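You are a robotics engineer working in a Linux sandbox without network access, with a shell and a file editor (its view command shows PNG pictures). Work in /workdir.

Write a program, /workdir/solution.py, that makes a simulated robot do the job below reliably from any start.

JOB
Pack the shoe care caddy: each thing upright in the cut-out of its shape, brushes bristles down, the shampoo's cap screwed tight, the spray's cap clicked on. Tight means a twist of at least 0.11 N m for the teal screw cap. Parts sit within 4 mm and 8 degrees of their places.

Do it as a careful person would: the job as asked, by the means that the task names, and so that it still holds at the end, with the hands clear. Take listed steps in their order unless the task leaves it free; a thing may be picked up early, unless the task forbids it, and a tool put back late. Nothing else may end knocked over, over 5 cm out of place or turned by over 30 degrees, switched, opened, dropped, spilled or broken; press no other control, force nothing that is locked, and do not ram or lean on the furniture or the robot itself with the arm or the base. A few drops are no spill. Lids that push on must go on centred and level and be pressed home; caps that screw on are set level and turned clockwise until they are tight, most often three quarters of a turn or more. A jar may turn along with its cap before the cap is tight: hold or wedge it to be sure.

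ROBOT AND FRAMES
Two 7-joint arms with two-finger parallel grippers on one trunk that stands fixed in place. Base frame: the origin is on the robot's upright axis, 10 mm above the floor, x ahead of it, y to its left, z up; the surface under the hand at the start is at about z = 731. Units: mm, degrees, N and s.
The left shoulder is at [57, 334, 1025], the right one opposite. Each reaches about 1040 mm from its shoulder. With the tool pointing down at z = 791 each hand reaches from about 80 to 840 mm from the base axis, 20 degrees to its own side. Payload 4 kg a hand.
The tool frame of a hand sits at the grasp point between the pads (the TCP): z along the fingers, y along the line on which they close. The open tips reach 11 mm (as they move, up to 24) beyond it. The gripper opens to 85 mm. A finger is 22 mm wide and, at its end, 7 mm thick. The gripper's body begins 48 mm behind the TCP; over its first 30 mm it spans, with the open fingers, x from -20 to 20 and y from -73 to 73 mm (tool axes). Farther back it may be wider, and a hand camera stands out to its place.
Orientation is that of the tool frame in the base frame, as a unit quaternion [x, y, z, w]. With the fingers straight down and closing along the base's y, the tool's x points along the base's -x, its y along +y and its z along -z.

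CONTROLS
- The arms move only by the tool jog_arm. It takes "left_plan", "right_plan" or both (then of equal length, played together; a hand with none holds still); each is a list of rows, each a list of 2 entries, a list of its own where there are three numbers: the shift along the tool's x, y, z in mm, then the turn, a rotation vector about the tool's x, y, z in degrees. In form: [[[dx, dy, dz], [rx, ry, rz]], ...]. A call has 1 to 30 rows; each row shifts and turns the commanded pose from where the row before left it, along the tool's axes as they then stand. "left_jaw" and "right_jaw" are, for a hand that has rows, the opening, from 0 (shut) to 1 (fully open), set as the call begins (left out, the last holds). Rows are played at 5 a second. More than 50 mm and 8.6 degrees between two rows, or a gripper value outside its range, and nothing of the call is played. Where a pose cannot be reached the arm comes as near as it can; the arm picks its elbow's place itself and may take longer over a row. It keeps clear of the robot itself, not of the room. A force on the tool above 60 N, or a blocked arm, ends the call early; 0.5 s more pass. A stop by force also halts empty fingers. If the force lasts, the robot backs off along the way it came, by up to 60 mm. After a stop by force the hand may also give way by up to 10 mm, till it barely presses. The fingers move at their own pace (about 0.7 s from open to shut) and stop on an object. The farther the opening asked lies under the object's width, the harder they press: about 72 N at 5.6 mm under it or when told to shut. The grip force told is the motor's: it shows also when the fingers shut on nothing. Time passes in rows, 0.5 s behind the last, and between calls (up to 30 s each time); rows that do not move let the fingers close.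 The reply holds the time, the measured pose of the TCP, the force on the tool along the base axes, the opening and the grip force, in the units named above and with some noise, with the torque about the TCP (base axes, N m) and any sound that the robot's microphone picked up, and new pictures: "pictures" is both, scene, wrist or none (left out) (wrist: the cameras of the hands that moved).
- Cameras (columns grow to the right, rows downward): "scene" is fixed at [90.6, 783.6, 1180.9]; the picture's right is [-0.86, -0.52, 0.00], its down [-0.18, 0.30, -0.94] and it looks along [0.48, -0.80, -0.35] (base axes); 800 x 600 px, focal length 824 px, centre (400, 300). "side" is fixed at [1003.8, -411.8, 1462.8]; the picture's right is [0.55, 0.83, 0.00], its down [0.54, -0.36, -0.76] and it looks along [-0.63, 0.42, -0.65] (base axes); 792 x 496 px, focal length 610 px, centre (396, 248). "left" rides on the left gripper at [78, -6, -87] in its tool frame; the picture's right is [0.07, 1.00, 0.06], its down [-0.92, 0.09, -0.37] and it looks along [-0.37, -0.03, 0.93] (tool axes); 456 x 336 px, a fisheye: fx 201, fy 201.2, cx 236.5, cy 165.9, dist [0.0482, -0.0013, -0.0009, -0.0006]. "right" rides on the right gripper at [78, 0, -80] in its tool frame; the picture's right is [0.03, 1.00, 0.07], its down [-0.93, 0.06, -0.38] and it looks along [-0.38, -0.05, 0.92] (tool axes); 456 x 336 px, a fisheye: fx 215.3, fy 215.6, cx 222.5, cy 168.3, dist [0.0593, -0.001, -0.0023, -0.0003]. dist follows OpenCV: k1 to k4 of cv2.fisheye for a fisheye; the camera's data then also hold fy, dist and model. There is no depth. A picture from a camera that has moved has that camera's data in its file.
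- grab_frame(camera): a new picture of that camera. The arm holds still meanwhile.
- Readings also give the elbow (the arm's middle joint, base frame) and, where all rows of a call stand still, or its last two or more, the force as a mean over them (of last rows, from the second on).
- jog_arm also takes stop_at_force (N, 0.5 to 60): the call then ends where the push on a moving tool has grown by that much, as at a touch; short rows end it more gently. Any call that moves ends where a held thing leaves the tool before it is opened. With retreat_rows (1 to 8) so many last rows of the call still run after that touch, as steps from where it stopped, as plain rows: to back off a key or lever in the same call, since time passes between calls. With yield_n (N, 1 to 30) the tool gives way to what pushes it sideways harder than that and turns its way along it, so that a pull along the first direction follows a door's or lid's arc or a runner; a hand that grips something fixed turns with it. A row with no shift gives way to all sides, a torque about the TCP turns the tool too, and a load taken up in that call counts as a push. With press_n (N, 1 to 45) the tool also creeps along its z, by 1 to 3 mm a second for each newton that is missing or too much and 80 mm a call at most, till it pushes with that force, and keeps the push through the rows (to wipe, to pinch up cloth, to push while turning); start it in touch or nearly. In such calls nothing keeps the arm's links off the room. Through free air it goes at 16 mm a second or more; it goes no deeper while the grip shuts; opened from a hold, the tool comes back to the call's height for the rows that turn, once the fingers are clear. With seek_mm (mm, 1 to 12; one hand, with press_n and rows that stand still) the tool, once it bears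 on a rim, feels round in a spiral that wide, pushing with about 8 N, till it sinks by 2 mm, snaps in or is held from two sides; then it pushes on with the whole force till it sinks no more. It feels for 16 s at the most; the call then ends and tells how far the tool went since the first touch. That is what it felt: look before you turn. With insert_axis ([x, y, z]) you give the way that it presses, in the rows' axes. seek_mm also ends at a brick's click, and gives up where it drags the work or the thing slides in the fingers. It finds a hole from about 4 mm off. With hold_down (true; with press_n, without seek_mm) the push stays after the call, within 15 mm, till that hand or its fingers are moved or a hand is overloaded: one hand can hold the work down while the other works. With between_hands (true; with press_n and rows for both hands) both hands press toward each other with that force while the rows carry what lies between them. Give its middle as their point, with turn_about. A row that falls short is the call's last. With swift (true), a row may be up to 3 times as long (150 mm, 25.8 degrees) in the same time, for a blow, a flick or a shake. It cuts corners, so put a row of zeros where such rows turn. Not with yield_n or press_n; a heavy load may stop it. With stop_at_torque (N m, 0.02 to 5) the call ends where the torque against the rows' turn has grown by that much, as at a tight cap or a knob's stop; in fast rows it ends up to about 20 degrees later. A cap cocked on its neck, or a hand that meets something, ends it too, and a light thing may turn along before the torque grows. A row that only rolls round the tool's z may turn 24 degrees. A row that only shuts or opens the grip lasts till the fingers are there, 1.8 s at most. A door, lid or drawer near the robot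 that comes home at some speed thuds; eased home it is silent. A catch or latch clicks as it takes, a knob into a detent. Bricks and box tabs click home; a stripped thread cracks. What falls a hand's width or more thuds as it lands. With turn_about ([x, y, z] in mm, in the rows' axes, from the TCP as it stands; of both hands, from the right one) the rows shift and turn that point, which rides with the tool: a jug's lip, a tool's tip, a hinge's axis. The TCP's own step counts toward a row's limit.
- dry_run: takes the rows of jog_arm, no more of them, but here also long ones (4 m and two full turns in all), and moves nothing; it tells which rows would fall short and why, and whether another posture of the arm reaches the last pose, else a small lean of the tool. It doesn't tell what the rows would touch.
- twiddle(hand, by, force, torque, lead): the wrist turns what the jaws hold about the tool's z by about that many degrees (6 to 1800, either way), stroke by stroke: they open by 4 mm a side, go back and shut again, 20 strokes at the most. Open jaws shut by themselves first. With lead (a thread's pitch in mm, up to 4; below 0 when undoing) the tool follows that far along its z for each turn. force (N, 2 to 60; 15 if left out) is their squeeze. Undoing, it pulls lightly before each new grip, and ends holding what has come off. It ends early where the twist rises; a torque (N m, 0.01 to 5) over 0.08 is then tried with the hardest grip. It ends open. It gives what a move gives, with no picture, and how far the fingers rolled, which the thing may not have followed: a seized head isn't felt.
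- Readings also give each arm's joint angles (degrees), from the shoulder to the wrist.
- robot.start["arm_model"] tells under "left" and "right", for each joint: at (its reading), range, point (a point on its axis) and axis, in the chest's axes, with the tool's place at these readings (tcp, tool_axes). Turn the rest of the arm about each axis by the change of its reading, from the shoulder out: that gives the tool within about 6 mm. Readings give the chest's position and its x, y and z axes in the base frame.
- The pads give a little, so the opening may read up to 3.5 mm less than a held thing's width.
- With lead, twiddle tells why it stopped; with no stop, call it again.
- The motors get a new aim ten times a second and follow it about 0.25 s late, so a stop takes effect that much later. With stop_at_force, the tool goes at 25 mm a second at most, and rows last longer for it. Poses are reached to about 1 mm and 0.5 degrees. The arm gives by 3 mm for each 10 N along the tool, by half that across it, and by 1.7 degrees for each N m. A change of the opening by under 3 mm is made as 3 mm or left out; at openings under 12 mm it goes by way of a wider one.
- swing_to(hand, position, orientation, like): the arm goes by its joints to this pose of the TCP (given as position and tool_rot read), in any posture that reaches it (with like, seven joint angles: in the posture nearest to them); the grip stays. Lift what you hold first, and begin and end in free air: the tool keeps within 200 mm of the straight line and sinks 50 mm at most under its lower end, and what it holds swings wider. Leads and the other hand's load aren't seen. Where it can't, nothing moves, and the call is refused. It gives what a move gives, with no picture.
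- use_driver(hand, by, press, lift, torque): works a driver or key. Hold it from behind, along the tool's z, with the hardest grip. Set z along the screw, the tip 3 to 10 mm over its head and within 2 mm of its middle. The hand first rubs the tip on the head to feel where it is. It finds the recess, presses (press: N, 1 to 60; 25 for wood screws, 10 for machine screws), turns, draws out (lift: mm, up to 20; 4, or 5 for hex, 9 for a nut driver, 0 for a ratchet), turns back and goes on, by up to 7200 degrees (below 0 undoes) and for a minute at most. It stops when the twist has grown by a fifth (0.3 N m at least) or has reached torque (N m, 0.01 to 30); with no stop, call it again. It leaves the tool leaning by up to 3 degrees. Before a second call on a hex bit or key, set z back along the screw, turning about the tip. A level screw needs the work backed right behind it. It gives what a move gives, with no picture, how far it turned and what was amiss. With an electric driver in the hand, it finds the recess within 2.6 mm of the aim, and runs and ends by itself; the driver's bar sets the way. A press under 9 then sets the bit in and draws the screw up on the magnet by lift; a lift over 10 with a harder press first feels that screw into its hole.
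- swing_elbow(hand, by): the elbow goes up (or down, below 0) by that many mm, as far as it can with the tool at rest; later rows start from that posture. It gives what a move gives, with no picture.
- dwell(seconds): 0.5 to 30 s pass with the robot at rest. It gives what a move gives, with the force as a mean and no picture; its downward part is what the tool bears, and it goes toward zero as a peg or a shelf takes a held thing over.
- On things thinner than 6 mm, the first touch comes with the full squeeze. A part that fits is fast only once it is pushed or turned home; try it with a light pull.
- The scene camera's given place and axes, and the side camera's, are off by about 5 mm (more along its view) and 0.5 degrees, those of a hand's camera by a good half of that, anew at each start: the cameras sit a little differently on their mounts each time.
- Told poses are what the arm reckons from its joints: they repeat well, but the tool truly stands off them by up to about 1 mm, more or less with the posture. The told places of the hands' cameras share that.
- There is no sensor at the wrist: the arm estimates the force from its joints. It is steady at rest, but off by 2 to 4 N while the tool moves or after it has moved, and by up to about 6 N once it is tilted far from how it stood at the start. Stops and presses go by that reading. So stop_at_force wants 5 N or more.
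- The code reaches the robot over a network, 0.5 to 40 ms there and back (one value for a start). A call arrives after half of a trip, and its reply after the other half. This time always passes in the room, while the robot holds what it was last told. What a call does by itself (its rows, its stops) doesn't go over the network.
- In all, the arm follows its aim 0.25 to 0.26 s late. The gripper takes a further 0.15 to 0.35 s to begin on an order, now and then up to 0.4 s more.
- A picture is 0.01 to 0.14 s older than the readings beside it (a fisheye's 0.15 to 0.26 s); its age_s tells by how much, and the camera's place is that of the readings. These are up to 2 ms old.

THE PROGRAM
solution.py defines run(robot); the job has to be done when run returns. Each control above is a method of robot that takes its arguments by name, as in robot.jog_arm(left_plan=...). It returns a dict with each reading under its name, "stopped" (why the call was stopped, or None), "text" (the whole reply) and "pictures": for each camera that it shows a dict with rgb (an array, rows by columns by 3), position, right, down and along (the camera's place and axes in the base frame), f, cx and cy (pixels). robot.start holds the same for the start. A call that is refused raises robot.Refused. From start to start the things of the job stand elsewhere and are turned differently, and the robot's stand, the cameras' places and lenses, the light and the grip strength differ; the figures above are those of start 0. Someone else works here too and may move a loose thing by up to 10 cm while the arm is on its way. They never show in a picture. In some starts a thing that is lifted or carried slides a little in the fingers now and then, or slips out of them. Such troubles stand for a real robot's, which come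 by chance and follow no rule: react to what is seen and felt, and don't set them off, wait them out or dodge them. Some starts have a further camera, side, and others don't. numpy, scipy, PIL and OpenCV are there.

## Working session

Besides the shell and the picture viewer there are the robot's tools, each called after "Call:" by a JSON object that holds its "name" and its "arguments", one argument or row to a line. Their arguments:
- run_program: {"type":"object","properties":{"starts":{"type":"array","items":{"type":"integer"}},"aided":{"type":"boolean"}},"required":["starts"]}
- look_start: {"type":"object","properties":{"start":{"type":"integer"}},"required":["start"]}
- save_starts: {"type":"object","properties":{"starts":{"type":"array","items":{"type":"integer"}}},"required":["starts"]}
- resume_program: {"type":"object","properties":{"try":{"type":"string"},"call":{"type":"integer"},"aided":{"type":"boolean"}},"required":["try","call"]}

Start 0 reads:
time_s: 0.0
left_position: [460.7, 288.2, 1091.3]
left_tool_rot: [0.0, 1.0, -0.001, 0.001]
left_contact_force: [0.0, 0.0, 0.0]
left_torque: [0.0, 0.0, 0.0]
left_gripper_width: 85.1
left_grasp_force: 0.0
left_joint angles: [-39.3, 25.3, -69.7, 82.6, 23.6, 88.1, 150.8]
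left_elbow: [189.1, 448.0, 1408.0]
right_position: [442.9, -123.8, 1085.2]
right_tool_rot: [0.0, 1.0, 0.0, 0.0]
right_contact_force: [0.0, 0.0, 0.0]
right_torque: [0.0, 0.0, 0.0]
right_gripper_width: 85.1
right_grasp_force: 0.0
right_joint angles: [9.9, 19.0, -26.6, 78.4, 8.5, 84.5, 144.0]
right_elbow: [193.0, -312.8, 1424.1]
chest position: [-0.1, -0.1, 1024.9]
chest axes: [[1.0, 0.0, 0.0], [0.0, 1.0, 0.0], [0.0, 0.0, 1.0]]
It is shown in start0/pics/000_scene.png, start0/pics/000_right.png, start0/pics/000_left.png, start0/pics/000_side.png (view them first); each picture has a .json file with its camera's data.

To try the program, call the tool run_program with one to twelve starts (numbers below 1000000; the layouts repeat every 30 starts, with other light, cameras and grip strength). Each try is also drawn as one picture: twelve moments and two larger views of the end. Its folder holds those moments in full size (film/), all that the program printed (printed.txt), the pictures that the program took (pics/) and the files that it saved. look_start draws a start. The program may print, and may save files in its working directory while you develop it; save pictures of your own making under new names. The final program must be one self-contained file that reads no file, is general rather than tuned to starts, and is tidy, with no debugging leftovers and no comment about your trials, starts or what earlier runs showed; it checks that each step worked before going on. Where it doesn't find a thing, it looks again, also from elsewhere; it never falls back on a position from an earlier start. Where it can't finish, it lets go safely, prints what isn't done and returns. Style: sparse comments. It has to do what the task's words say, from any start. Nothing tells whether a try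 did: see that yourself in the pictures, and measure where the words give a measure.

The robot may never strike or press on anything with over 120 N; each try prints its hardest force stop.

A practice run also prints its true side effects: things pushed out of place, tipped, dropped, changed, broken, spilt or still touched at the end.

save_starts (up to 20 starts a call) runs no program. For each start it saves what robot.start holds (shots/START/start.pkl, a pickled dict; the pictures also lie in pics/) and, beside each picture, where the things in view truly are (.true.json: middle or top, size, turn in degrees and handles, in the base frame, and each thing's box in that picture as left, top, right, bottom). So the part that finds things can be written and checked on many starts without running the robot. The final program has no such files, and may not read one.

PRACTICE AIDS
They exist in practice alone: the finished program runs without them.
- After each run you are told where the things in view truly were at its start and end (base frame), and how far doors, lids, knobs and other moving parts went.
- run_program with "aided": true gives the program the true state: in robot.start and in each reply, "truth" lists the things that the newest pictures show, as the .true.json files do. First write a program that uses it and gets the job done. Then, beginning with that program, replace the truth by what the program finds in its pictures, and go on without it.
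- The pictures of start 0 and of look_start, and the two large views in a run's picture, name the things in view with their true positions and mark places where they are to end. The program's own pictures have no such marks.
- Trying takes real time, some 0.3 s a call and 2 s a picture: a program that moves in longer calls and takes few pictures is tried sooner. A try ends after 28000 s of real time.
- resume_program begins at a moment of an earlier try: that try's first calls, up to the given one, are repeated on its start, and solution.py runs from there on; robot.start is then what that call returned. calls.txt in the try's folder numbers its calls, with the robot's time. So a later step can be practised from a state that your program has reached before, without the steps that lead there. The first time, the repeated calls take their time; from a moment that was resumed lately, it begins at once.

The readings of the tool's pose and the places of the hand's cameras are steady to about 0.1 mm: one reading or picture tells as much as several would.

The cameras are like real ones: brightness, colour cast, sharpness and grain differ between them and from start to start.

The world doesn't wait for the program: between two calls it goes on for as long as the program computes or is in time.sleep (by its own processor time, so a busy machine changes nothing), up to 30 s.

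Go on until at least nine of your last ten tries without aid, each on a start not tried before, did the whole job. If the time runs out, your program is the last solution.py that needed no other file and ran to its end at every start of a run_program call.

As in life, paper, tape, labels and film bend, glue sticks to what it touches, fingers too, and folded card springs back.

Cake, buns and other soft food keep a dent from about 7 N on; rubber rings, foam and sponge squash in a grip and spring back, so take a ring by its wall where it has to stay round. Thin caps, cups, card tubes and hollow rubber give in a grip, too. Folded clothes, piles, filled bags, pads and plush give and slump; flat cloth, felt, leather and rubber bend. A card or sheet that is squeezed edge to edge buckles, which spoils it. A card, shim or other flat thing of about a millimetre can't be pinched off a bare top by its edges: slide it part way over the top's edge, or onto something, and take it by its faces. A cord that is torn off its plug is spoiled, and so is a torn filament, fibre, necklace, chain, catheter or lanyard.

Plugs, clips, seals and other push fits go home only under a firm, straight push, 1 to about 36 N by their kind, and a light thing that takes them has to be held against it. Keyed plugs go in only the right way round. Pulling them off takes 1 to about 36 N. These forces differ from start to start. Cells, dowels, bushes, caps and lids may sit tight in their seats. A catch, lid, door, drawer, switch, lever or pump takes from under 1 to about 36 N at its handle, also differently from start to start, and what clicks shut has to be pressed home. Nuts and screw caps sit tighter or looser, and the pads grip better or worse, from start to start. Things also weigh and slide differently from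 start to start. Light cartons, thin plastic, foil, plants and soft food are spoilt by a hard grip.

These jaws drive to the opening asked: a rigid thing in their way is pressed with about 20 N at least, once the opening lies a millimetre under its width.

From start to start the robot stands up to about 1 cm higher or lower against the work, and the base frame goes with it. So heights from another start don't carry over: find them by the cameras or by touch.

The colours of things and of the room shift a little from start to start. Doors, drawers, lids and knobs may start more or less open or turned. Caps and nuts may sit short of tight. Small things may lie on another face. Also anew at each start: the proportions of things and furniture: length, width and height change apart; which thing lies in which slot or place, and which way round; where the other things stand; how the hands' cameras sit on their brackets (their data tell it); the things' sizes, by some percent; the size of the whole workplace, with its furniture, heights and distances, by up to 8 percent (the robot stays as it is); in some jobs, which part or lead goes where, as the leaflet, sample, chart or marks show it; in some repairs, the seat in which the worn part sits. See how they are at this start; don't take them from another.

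```bash
cd /workdir; ls -laR . | head -50; cat start0/pics/*.json; nproc; free -g; python3 -c "import cv2, scipy, numpy; print(cv2.__version__, scipy.__version__, numpy.__version__)"; pip list 2>/dev/null
```

```text
.:
total 16
drwxr-xr-x  4 agent agent 4096 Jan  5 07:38 .
drwxr-xr-x 22 root  root  4096 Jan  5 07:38 ..
drwxr-xr-x  2 agent agent 4096 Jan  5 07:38 pics
drwxr-xr-x  3 agent agent 4096 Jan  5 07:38 start0

./pics:
total 8
drwxr-xr-x 2 agent agent 4096 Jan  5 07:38 .
drwxr-xr-x 4 agent agent 4096 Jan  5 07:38 ..

./start0:
total 12
drwxr-xr-x 3 agent agent 4096 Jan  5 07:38 .
drwxr-xr-x 4 agent agent 4096 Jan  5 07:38 ..
drwxr-xr-x 2 agent agent 4096 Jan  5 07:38 pics

./start0/pics:
total 1720
drwxr-xr-x 2 agent agent   4096 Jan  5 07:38 .
drwxr-xr-x 3 agent agent   4096 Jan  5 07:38 ..
-rw-r--r-- 1 agent agent    276 Jan  1  1970 000_left.json
-rw-r--r-- 1 agent agent 233472 Jan  1  1970 000_left.png
-rw-r--r-- 1 agent agent    276 Jan  1  1970 000_right.json
-rw-r--r-- 1 agent agent 235685 Jan  1  1970 000_right.png
-rw-r--r-- 1 agent agent    194 Jan  1  1970 000_scene.json
-rw-r--r-- 1 agent agent 646619 Jan  1  1970 000_scene.png
-rw-r--r-- 1 agent agent    197 Jan  1  1970 000_side.json
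-rw-r--r-- 1 agent agent 615393 Jan  1  1970 000_side.png
{"position": [381.9, 282.3, 1178.1], "right": [-0.0704, 0.9954, -0.0656], "down": [0.9241, 0.0898, 0.3716], "along": [0.3758, -0.0344, -0.9261], "f": 201.0, "cx": 236.5, "cy": 165.9, "fy": 201.2, "dist": [0.0482, -0.0013, -0.0009, -0.0006], "model": "fisheye", "age_s": 0.199}{"position": [363.8, -124.5, 1165.2], "right": [-0.0332, 0.9969, -0.0715], "down": [0.9254, 0.0578, 0.3748], "along": [0.3777, -0.0537, -0.9244], "f": 215.3, "cx": 222.5, "cy": 168.3, "fy": 215.6, "dist": [0.0593, -0.001, -0.0023, -0.0003], "model": "fisheye", "age_s": 0.246}{"position": [90.6, 783.6, 1180.9], "right": [-0.8569, -0.5155, 0.0], "down": [-0.1789, 0.2974, -0.9378], "along": [0.4835, -0.8036, -0.3471], "f": 824.2, "cx": 400.0, "cy": 300.0, "age_s": 0.1}{"position": [1003.8, -411.8, 1462.8], "right": [0.5543, 0.8323, 0.0], "down": [0.5433, -0.3619, -0.7575], "along": [-0.6305, 0.4199, -0.6528], "f": 610.4, "cx": 396.0, "cy": 248.0, "age_s": 0.045}2
               total        used        free      shared  buff/cache   available
Mem:               3           0           3           0           0           3
Swap:              0           0           0
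4.12.0 1.16.1 2.3.5
```

View /workdir/start0/pics/000_scene.png

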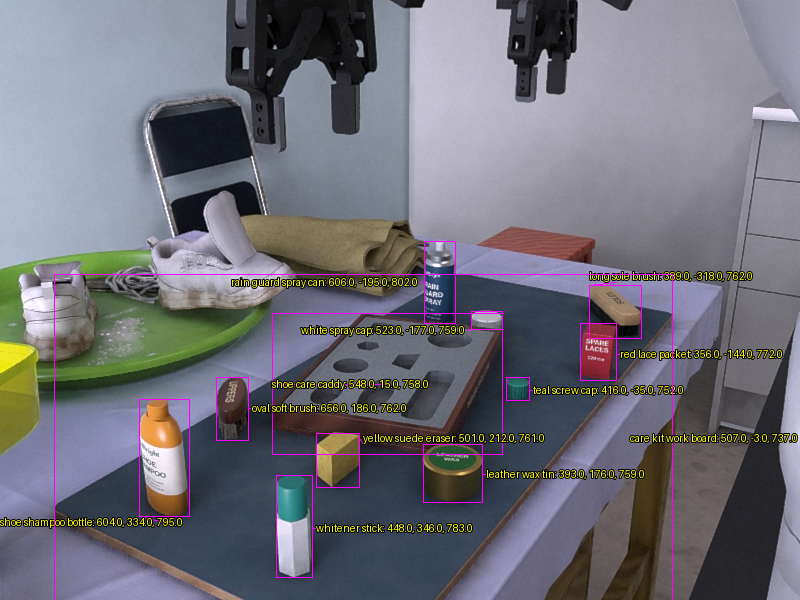

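View /workdir/start0/pics/000_right.png

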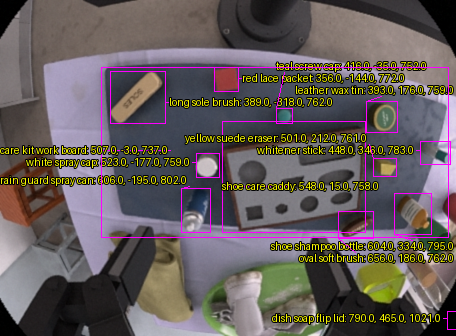

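View /workdir/start0/pics/000_left.png

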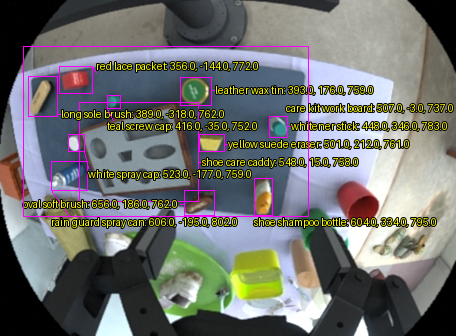

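View /workdir/start0/pics/000_side.png

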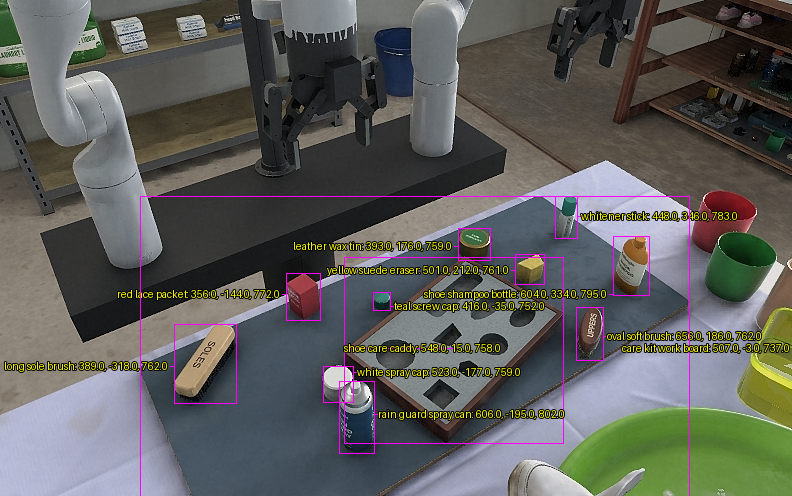

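Call:
{"name": "save_starts", "arguments": {
  "starts": [0,1,2,3,4,5,6,7,8,9,10,11,12,13,14,15,16,17,18,19]
}}

```text
shots/0: start.pkl, pics/000_scene.true.json, pics/000_right.true.json, pics/000_left.true.json, pics/000_side.true.json
shots/1: start.pkl, pics/000_scene.true.json, pics/000_right.true.json, pics/000_left.true.json, pics/000_side.true.json
shots/2: start.pkl, pics/000_scene.true.json, pics/000_right.true.json, pics/000_left.true.json, pics/000_side.true.json
shots/3: start.pkl, pics/000_scene.true.json, pics/000_right.true.json, pics/000_left.true.json, pics/000_side.true.json
shots/4: start.pkl, pics/000_scene.true.json, pics/000_right.true.json, pics/000_left.true.json, pics/000_side.true.json
shots/5: start.pkl, pics/000_scene.true.json, pics/000_right.true.json, pics/000_left.true.json, pics/000_side.true.json
shots/6: start.pkl, pics/000_scene.true.json, pics/000_right.true.json, pics/000_left.true.json, pics/000_side.true.json
shots/7: start.pkl, pics/000_scene.true.json, pics/000_right.true.json, pics/000_left.true.json, pics/000_side.true.json
shots/8: start.pkl, pics/000_scene.true.json, pics/000_right.true.json, pics/000_left.true.json, pics/000_side.true.json
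shots/9: start.pkl, pics/000_scene.true.json, pics/000_right.true.json, pics/000_left.true.json, pics/000_side.true.json
shots/10: start.pkl, pics/000_scene.true.json, pics/000_right.true.json, pics/000_left.true.json, pics/000_side.true.json
shots/11: start.pkl, pics/000_scene.true.json, pics/000_right.true.json, pics/000_left.true.json, pics/000_side.true.json
shots/12: start.pkl, pics/000_scene.true.json, pics/000_right.true.json, pics/000_left.true.json, pics/000_side.true.json
shots/13: start.pkl, pics/000_scene.true.json, pics/000_right.true.json, pics/000_left.true.json, pics/000_side.true.json
shots/14: start.pkl, pics/000_scene.true.json, pics/000_right.true.json, pics/000_left.true.json, pics/000_side.true.json
shots/15: start.pkl, pics/000_scene.true.json, pics/000_right.true.json, pics/000_left.true.json, pics/000_side.true.json
shots/16: start.pkl, pics/000_scene.true.json, pics/000_right.true.json, pics/000_left.true.json, pics/000_side.true.json
shots/17: start.pkl, pics/000_scene.true.json, pics/000_right.true.json, pics/000_left.true.json, pics/000_side.true.json
shots/18: start.pkl, pics/000_scene.true.json, pics/000_right.true.json, pics/000_left.true.json, pics/000_side.true.json
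shots/19: start.pkl, pics/000_scene.true.json, pics/000_right.true.json, pics/000_left.true.json, pics/000_side.true.json
```

```bash
cd /workdir; ls -R shots | head -40; ls pics | head; python3 -m pip list 2>/dev/null; python3 --version; which gcc g++ cc clang; lscpu | head -40
```

```text
shots:
0
1
10
11
12
13
14
15
16
17
18
19
2
3
4
5
6
7
8
9

shots/0:
pics
start.pkl

shots/0/pics:
000_left.json
000_left.png
000_left.true.json
000_right.json
000_right.png
000_right.true.json
000_scene.json
000_scene.png
000_scene.true.json
000_side.json
000_side.png
000_side.true.json

Python 3.13.15which: no gcc in (/usr/local/sbin:/usr/local/bin:/usr/sbin:/usr/bin:/sbin:/bin)
which: no g++ in (/usr/local/sbin:/usr/local/bin:/usr/sbin:/usr/bin:/sbin:/bin)
which: no cc in (/usr/local/sbin:/usr/local/bin:/usr/sbin:/usr/bin:/sbin:/bin)
which: no clang in (/usr/local/sbin:/usr/local/bin:/usr/sbin:/usr/bin:/sbin:/bin)
bash: lscpu: command not found
```

```bash
cd /workdir; cat shots/0/pics/000_scene.true.json; echo; cat shots/0/pics/000_right.true.json; echo; python3 -c "
import pickle
s=pickle.load(open('shots/0/start.pkl','rb'))
for k,v in s.items():
    if k=='pictures':
        for c,p in v.items(): print(c,{a:(b if a!='rgb' else b.shape) for a,b in p.items()})
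    else: print(k,v)
"; python3 -c "help('modules')" 2>/dev/null | tail -70
```

```text
{"time_s": 0.0, "things": [{"name": "shoe care caddy", "centre": [548.0, 15.0, 758.0], "size": [288.0, 195.0, 29.0], "yaw": -77.0, "tilt": 0, "foot_top_z": [743.0, 772.0], "box": [272, 313, 502, 454]}, {"name": "shoe shampoo bottle", "centre": [604.0, 334.0, 795.0], "size": [52.0, 30.0, 103.0], "yaw": 164.0, "tilt": 0, "foot_top_z": [743.0, 846.0], "box": [139, 399, 189, 516]}, {"name": "rain guard spray can", "centre": [606.0, -195.0, 802.0], "size": [41.0, 41.0, 118.0], "yaw": -10.0, "tilt": 0, "foot_top_z": [743.0, 862.0], "box": [424, 241, 455, 323]}, {"name": "whitener stick", "centre": [448.0, 346.0, 783.0], "size": [25.0, 29.0, 80.0], "yaw": -28.0, "tilt": 0, "foot_top_z": [743.0, 823.0], "box": [276, 475, 312, 577]}, {"name": "red lace packet", "centre": [356.0, -144.0, 772.0], "size": [35.0, 35.0, 58.0], "yaw": -170.0, "tilt": 0, "foot_top_z": [743.0, 801.0], "box": [580, 323, 616, 380]}, {"name": "long sole brush", "centre": [389.0, -318.0, 762.0], "size": [121.0, 33.0, 37.0], "yaw": -51.0, "tilt": 0, "foot_top_z": [743.0, 780.0], "box": [589, 285, 641, 338]}, {"name": "oval soft brush", "centre": [656.0, 186.0, 762.0], "size": [83.0, 32.0, 37.0], "yaw": 126.0, "tilt": 0, "foot_top_z": [743.0, 780.0], "box": [216, 377, 248, 440]}, {"name": "yellow suede eraser", "centre": [501.0, 212.0, 761.0], "size": [47.0, 25.0, 35.0], "yaw": -91.0, "tilt": 0, "foot_top_z": [743.0, 778.0], "box": [316, 433, 359, 487]}, {"name": "leather wax tin", "centre": [393.0, 176.0, 759.0], "size": [55.0, 55.0, 31.0], "yaw": -158.0, "tilt": 0, "foot_top_z": [743.0, 775.0], "box": [423, 444, 482, 502]}, {"name": "teal screw cap", "centre": [416.0, -35.0, 752.0], "size": [27.0, 27.0, 19.0], "yaw": -123.0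, "tilt": 0, "foot_top_z": [743.0, 762.0], "box": [506, 377, 529, 400]}, {"name": "white spray cap", "centre": [523.0, -177.0, 759.0], "size": [42.0, 42.0, 31.0], "yaw": 163.0, "tilt": 0, "foot_top_z": [743.0, 774.0], "box": [471, 311, 502, 329]}, {"name": "care kit work board", "centre": [507.0, -3.0, 737.0], "size": [802.0, 360.0, 12.0], "yaw": -91.0, "tilt": 0, "foot_top_z": [731.0, 743.0], "box": [54, 274, 672, 600]}, {"name": "dish soap flip lid", "centre": [790.0, 465.0, 1021.0], "handles": [[789.0, 463.0, 1040.0]], "moves": "turns", "axis": [0.78, -0.63, 0.0], "pivot": [792.0, 468.0, 1000.0], "now": 88.0, "shut_open": [0.0, 150.0]}]}
{"time_s": 0.0, "things": [{"name": "shoe care caddy", "centre": [548.0, 15.0, 758.0], "size": [288.0, 195.0, 29.0], "yaw": -77.0, "tilt": 0, "foot_top_z": [743.0, 772.0], "box": [222, 121, 365, 232]}, {"name": "shoe shampoo bottle", "centre": [604.0, 334.0, 795.0], "size": [52.0, 30.0, 103.0], "yaw": 164.0, "tilt": 0, "foot_top_z": [743.0, 846.0], "box": [394, 193, 431, 234]}, {"name": "rain guard spray can", "centre": [606.0, -195.0, 802.0], "size": [41.0, 41.0, 118.0], "yaw": -10.0, "tilt": 0, "foot_top_z": [743.0, 862.0], "box": [181, 188, 210, 232]}, {"name": "whitener stick", "centre": [448.0, 346.0, 783.0], "size": [25.0, 29.0, 80.0], "yaw": -28.0, "tilt": 0, "foot_top_z": [743.0, 823.0], "box": [420, 141, 450, 164]}, {"name": "red lace packet", "centre": [356.0, -144.0, 772.0], "size": [35.0, 35.0, 58.0], "yaw": -170.0, "tilt": 0, "foot_top_z": [743.0, 801.0], "box": [214, 67, 238, 91]}, {"name": "long sole brush", "centre": [389.0, -318.0, 762.0], "size": [121.0, 33.0, 37.0], "yaw": -51.0, "tilt": 0, "foot_top_z": [743.0, 780.0], "box": [110, 71, 165, 123]}, {"name": "oval soft brush", "centre": [656.0, 186.0, 762.0], "size":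 [83.0, 32.0, 37.0], "yaw": 126.0, "tilt": 0, "foot_top_z": [743.0, 780.0], "box": [338, 211, 373, 238]}, {"name": "yellow suede eraser", "centre": [501.0, 212.0, 761.0], "size": [47.0, 25.0, 35.0], "yaw": -91.0, "tilt": 0, "foot_top_z": [743.0, 778.0], "box": [373, 158, 396, 176]}, {"name": "leather wax tin", "centre": [393.0, 176.0, 759.0], "size": [55.0, 55.0, 31.0], "yaw": -158.0, "tilt": 0, "foot_top_z": [743.0, 775.0], "box": [366, 101, 397, 132]}, {"name": "teal screw cap", "centre": [416.0, -35.0, 752.0], "size": [27.0, 27.0, 19.0], "yaw": -123.0, "tilt": 0, "foot_top_z": [743.0, 762.0], "box": [276, 108, 292, 123]}, {"name": "white spray cap", "centre": [523.0, -177.0, 759.0], "size": [42.0, 42.0, 31.0], "yaw": 163.0, "tilt": 0, "foot_top_z": [743.0, 774.0], "box": [196, 153, 219, 177]}, {"name": "care kit work board", "centre": [507.0, -3.0, 737.0], "size": [802.0, 360.0, 12.0], "yaw": -91.0, "tilt": 0, "foot_top_z": [731.0, 743.0], "box": [101, 67, 448, 237]}, {"name": "dish soap flip lid", "centre": [790.0, 465.0, 1021.0], "handles": [[789.0, 463.0, 1040.0]], "moves": "turns", "axis": [0.78, -0.63, 0.0], "pivot": [792.0, 468.0, 1000.0], "now": 88.0, "shut_open": [0.0, 150.0], "box": [447, 311, 458, 329]}]}
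stopped None
text time_s: 0.0
left_position: [460.7, 288.2, 1091.3]
left_tool_rot: [0.0, 1.0, -0.001, 0.001]
left_contact_force: [0.0, 0.0, 0.0]
left_torque: [0.0, 0.0, 0.0]
left_gripper_width: 85.1
left_grasp_force: 0.0
left_joint angles: [-39.3, 25.3, -69.7, 82.6, 23.6, 88.1, 150.8]
left_elbow: [189.1, 448.0, 1408.0]
right_position: [442.9, -123.8, 1085.2]
right_tool_rot: [0.0, 1.0, 0.0, 0.0]
right_contact_force: [0.0, 0.0, 0.0]
right_torque: [0.0, 0.0, 0.0]
right_gripper_width: 85.1
right_grasp_force: 0.0
right_joint angles: [9.9, 19.0, -26.6, 78.4, 8.5, 84.5, 144.0]
right_elbow: [193.0, -312.8, 1424.1]
chest position: [-0.1, -0.1, 1024.9]
chest axes: [[1.0, 0.0, 0.0], [0.0, 1.0, 0.0], [0.0, 0.0, 1.0]]
time_s 0.0
left_position [460.7, 288.2, 1091.3]
left_tool_rot [0.0, 1.0, -0.001, 0.001]
left_contact_force [0.0, 0.0, 0.0]
left_torque [0.0, 0.0, 0.0]
left_gripper_width 85.1
left_grasp_force 0.0
left_joint angles [-39.3, 25.3, -69.7, 82.6, 23.6, 88.1, 150.8]
left_elbow [189.1, 448.0, 1408.0]
right_position [442.9, -123.8, 1085.2]
right_tool_rot [0.0, 1.0, 0.0, 0.0]
right_contact_force [0.0, 0.0, 0.0]
right_torque [0.0, 0.0, 0.0]
right_gripper_width 85.1
right_grasp_force 0.0
right_joint angles [9.9, 19.0, -26.6, 78.4, 8.5, 84.5, 144.0]
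right_elbow [193.0, -312.8, 1424.1]
chest position [-0.1, -0.1, 1024.9]
chest axes [[1.0, 0.0, 0.0], [0.0, 1.0, 0.0], [0.0, 0.0, 1.0]]
scene {'position': array([  90.6,  783.6, 1180.9]), 'right': array([-0.8569, -0.5155,  0.    ]), 'down': array([-0.1789,  0.2974, -0.9378]), 'along': array([ 0.4835, -0.8036, -0.3471]), 'f': 824.2, 'cx': 400.0, 'cy': 300.0, 'age_s': 0.1, 'rgb': (600, 800, 3)}
right {'position': array([ 363.8, -124.5, 1165.2]), 'right': array([-0.0332,  0.9969, -0.0715]), 'down': array([0.9254, 0.0578, 0.3748]), 'along': array([ 0.3777, -0.0537, -0.9244]), 'f': 215.3, 'cx': 222.5, 'cy': 168.3, 'fy': 215.6, 'dist': array([ 0.0593, -0.001 , -0.0023, -0.0003]), 'model': 'fisheye', 'age_s': 0.246, 'rgb': (336, 456, 3)}
left {'position': array([ 381.9,  282.3, 1178.1]), 'right': array([-0.0704,  0.9954, -0.0656]), 'down': array([0.9241, 0.0898, 0.3716]), 'along': array([ 0.3758, -0.0344, -0.9261]), 'f': 201.0, 'cx': 236.5, 'cy': 165.9, 'fy': 201.2, 'dist': array([ 0.0482, -0.0013, -0.0009, -0.0006]), 'model': 'fisheye', 'age_s': 0.199, 'rgb': (336, 456, 3)}
side {'position': array([1003.8, -411.8, 1462.8]), 'right': array([0.5543, 0.8323, 0.    ]), 'down': array([ 0.5433, -0.3619, -0.7575]), 'along': array([-0.6305,  0.4199, -0.6528]), 'f': 610.4, 'cx': 396.0, 'cy': 248.0, 'age_s': 0.045, 'rgb': (496, 792, 3)}
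arm_model {'left': {'at': [-39.28, 25.3, -69.75, 82.57, 23.64, 88.15, 150.77], 'range': [[-175.0, 175.0], [-126.0, 126.0], [-175.0, 175.0], [2.0, 145.0], [-175.0, 175.0], [-117.0, 117.0], [-175.0, 175.0]], 'point': [[60.0, 330.0, -128.4], [56.6, 334.2, 0.0], [122.2, 396.0, 190.2], [189.0, 447.8, 382.9], [367.9, 340.8, 379.3], [460.2, 288.9, 376.1], [460.5, 288.5, 208.7]], 'axis': [[0.0, 0.0, -1.0], [-0.6331, 0.7741, 0.0], [0.3309, 0.2706, 0.9041], [0.4374, 0.8049, -0.401], [0.8719, -0.4887, -0.0299], [0.4889, 0.8723, -0.0003], [0.002, -0.0014, -1.0]], 'slides': [False, False, False, False, False, False, False], 'tcp': [460.8, 288.3, 66.6], 'tool_axes': [[-1.0, 0.0007, -0.002], [0.0007, 1.0, -0.0014], [0.002, -0.0014, -1.0]]}, 'right': {'at': [9.86, 18.98, -26.6, 78.43, 8.47, 84.52, 144.01], 'range': [[-175.0, 175.0], [-126.0, 126.0], [-175.0, 175.0], [2.0, 145.0], [-175.0, 175.0], [-117.0, 117.0], [-175.0, 175.0]], 'point': [[60.0, -330.0, -128.4], [60.9, -335.3, 0.0], [129.4, -329.9, 198.9], [193.2, -313.0, 398.8], [357.4, -185.8, 379.9], [442.6, -123.7, 369.8], [442.6, -123.7, 202.3]], 'axis': [[0.0, 0.0, 1.0], [-0.1713, 0.9852, 0.0], [-0.3205, -0.0557, -0.9456], [-0.5703, 0.8084, 0.1457], [-0.8052, -0.5853, 0.0953], [-0.588, 0.8088, -0.001], [-0.0007, 0.0007, 1.0]], 'slides': [False, False, False, False, False, False, False], 'tcp': [442.7, -123.8, 60.3], 'tool_axes': [[-1.0, -0.0005, -0.0007], [-0.0005, 1.0, -0.0007], [0.0007, -0.0007, -1.0]]}}
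_blake2             _testclinic_limited gettext             shlex
_bz2                _testexternalinspection glfw                shutil
_codecs             _testimportmultiple glob                signal
_codecs_cn          _testinternalcapi   graphlib            site
_codecs_hk          _testlimitedcapi    grp                 smtplib
_codecs_iso2022     _testmultiphase     gzip                socket
_codecs_jp          _testsinglephase    hashlib             socketserver
_codecs_kr          _thread             heapq               sqlite3
_codecs_tw          _threading_local    hmac                sre_compile
_collections        _tokenize           html                sre_constants
_collections_abc    _tracemalloc        http                sre_parse
_colorize           _typing             idlelib             ssl
_compat_pickle      _uuid               imaplib             stat
_compression        _warnings           importlib           statistics
_contextvars        _weakref            importlib_resources string
_csv                _weakrefset         inspect             stringprep
_ctypes             _xxtestfuzz         io                  struct
_ctypes_test        _zoneinfo           ipaddress           subprocess
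_curses             abc                 itertools           symtable
_curses_panel       absl                json                sys
_datetime           antigravity         keyword             sysconfig
_dbm                argparse            linecache           syslog
_decimal            array               locale              tabnanny
_elementtree        ast                 logging             tarfile
_functools          asyncio             lzma                tempfile
_gdbm               atexit              mailbox             termios
_hashlib            base64              marshal             test
_heapq              bdb                 math                textwrap
_imp                binascii            mimetypes           this
_interpchannels     bisect              mmap                threading
_interpqueues       builtins            modulefinder        time
_interpreters       bz2                 mujoco              timeit
_io                 cProfile            multiprocessing     tkinter
_ios_support        calendar            netrc               token
_json               cmath               ntpath              tokenize
_locale             cmd                 nturl2path          tomllib
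_lsprof             code                numbers             trace
_lzma               codecs              numpy               traceback
_markupbase         codeop              opcode              tracemalloc
_md5                collections         operator            tty
_multibytecodec     colorsys            optparse            turtle
_multiprocessing    compileall          os                  turtledemo
_opcode             concurrent          pathlib             types
_opcode_metadata    configparser        pdb                 typing
_operator           contextlib          pickle              typing_extensions
_osx_support        contextvars         pickletools         unicodedata
_pickle             copy                pkgutil             unittest
_posixshmem         copyreg             platform            urllib
_posixsubprocess    csv                 plistlib            uuid
_py_abc             ctypes              poplib              venv
_pydatetime         curses              posix               warnings
_pydecimal          cv2                 posixpath           wave
_pyio               dataclasses         pprint              weakref
_pylong             datetime            profile             webbrowser
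_pyrepl             dbm                 pstats              wsgiref
_queue              decimal             pty                 xml
_random             difflib             pwd                 xmlrpc
_sha1               dis                 py_compile          xxlimited
_sha2               doctest             pyclbr              xxlimited_35
_sha3               email               pydoc               xxsubtype
_signal             encodings           pydoc_data          zipapp
_sitebuiltins       ensurepip           pyexpat             zipfile
_socket             enum                queue               zipimport
_sqlite3            errno               quopri              zipp
_sre                etils               random              zlib
_ssl                faulthandler        re                  zoneinfo

Enter any module name to get more help.  Or, type "modules spam" to search
for modules whose name or summary contain the string "spam".
```

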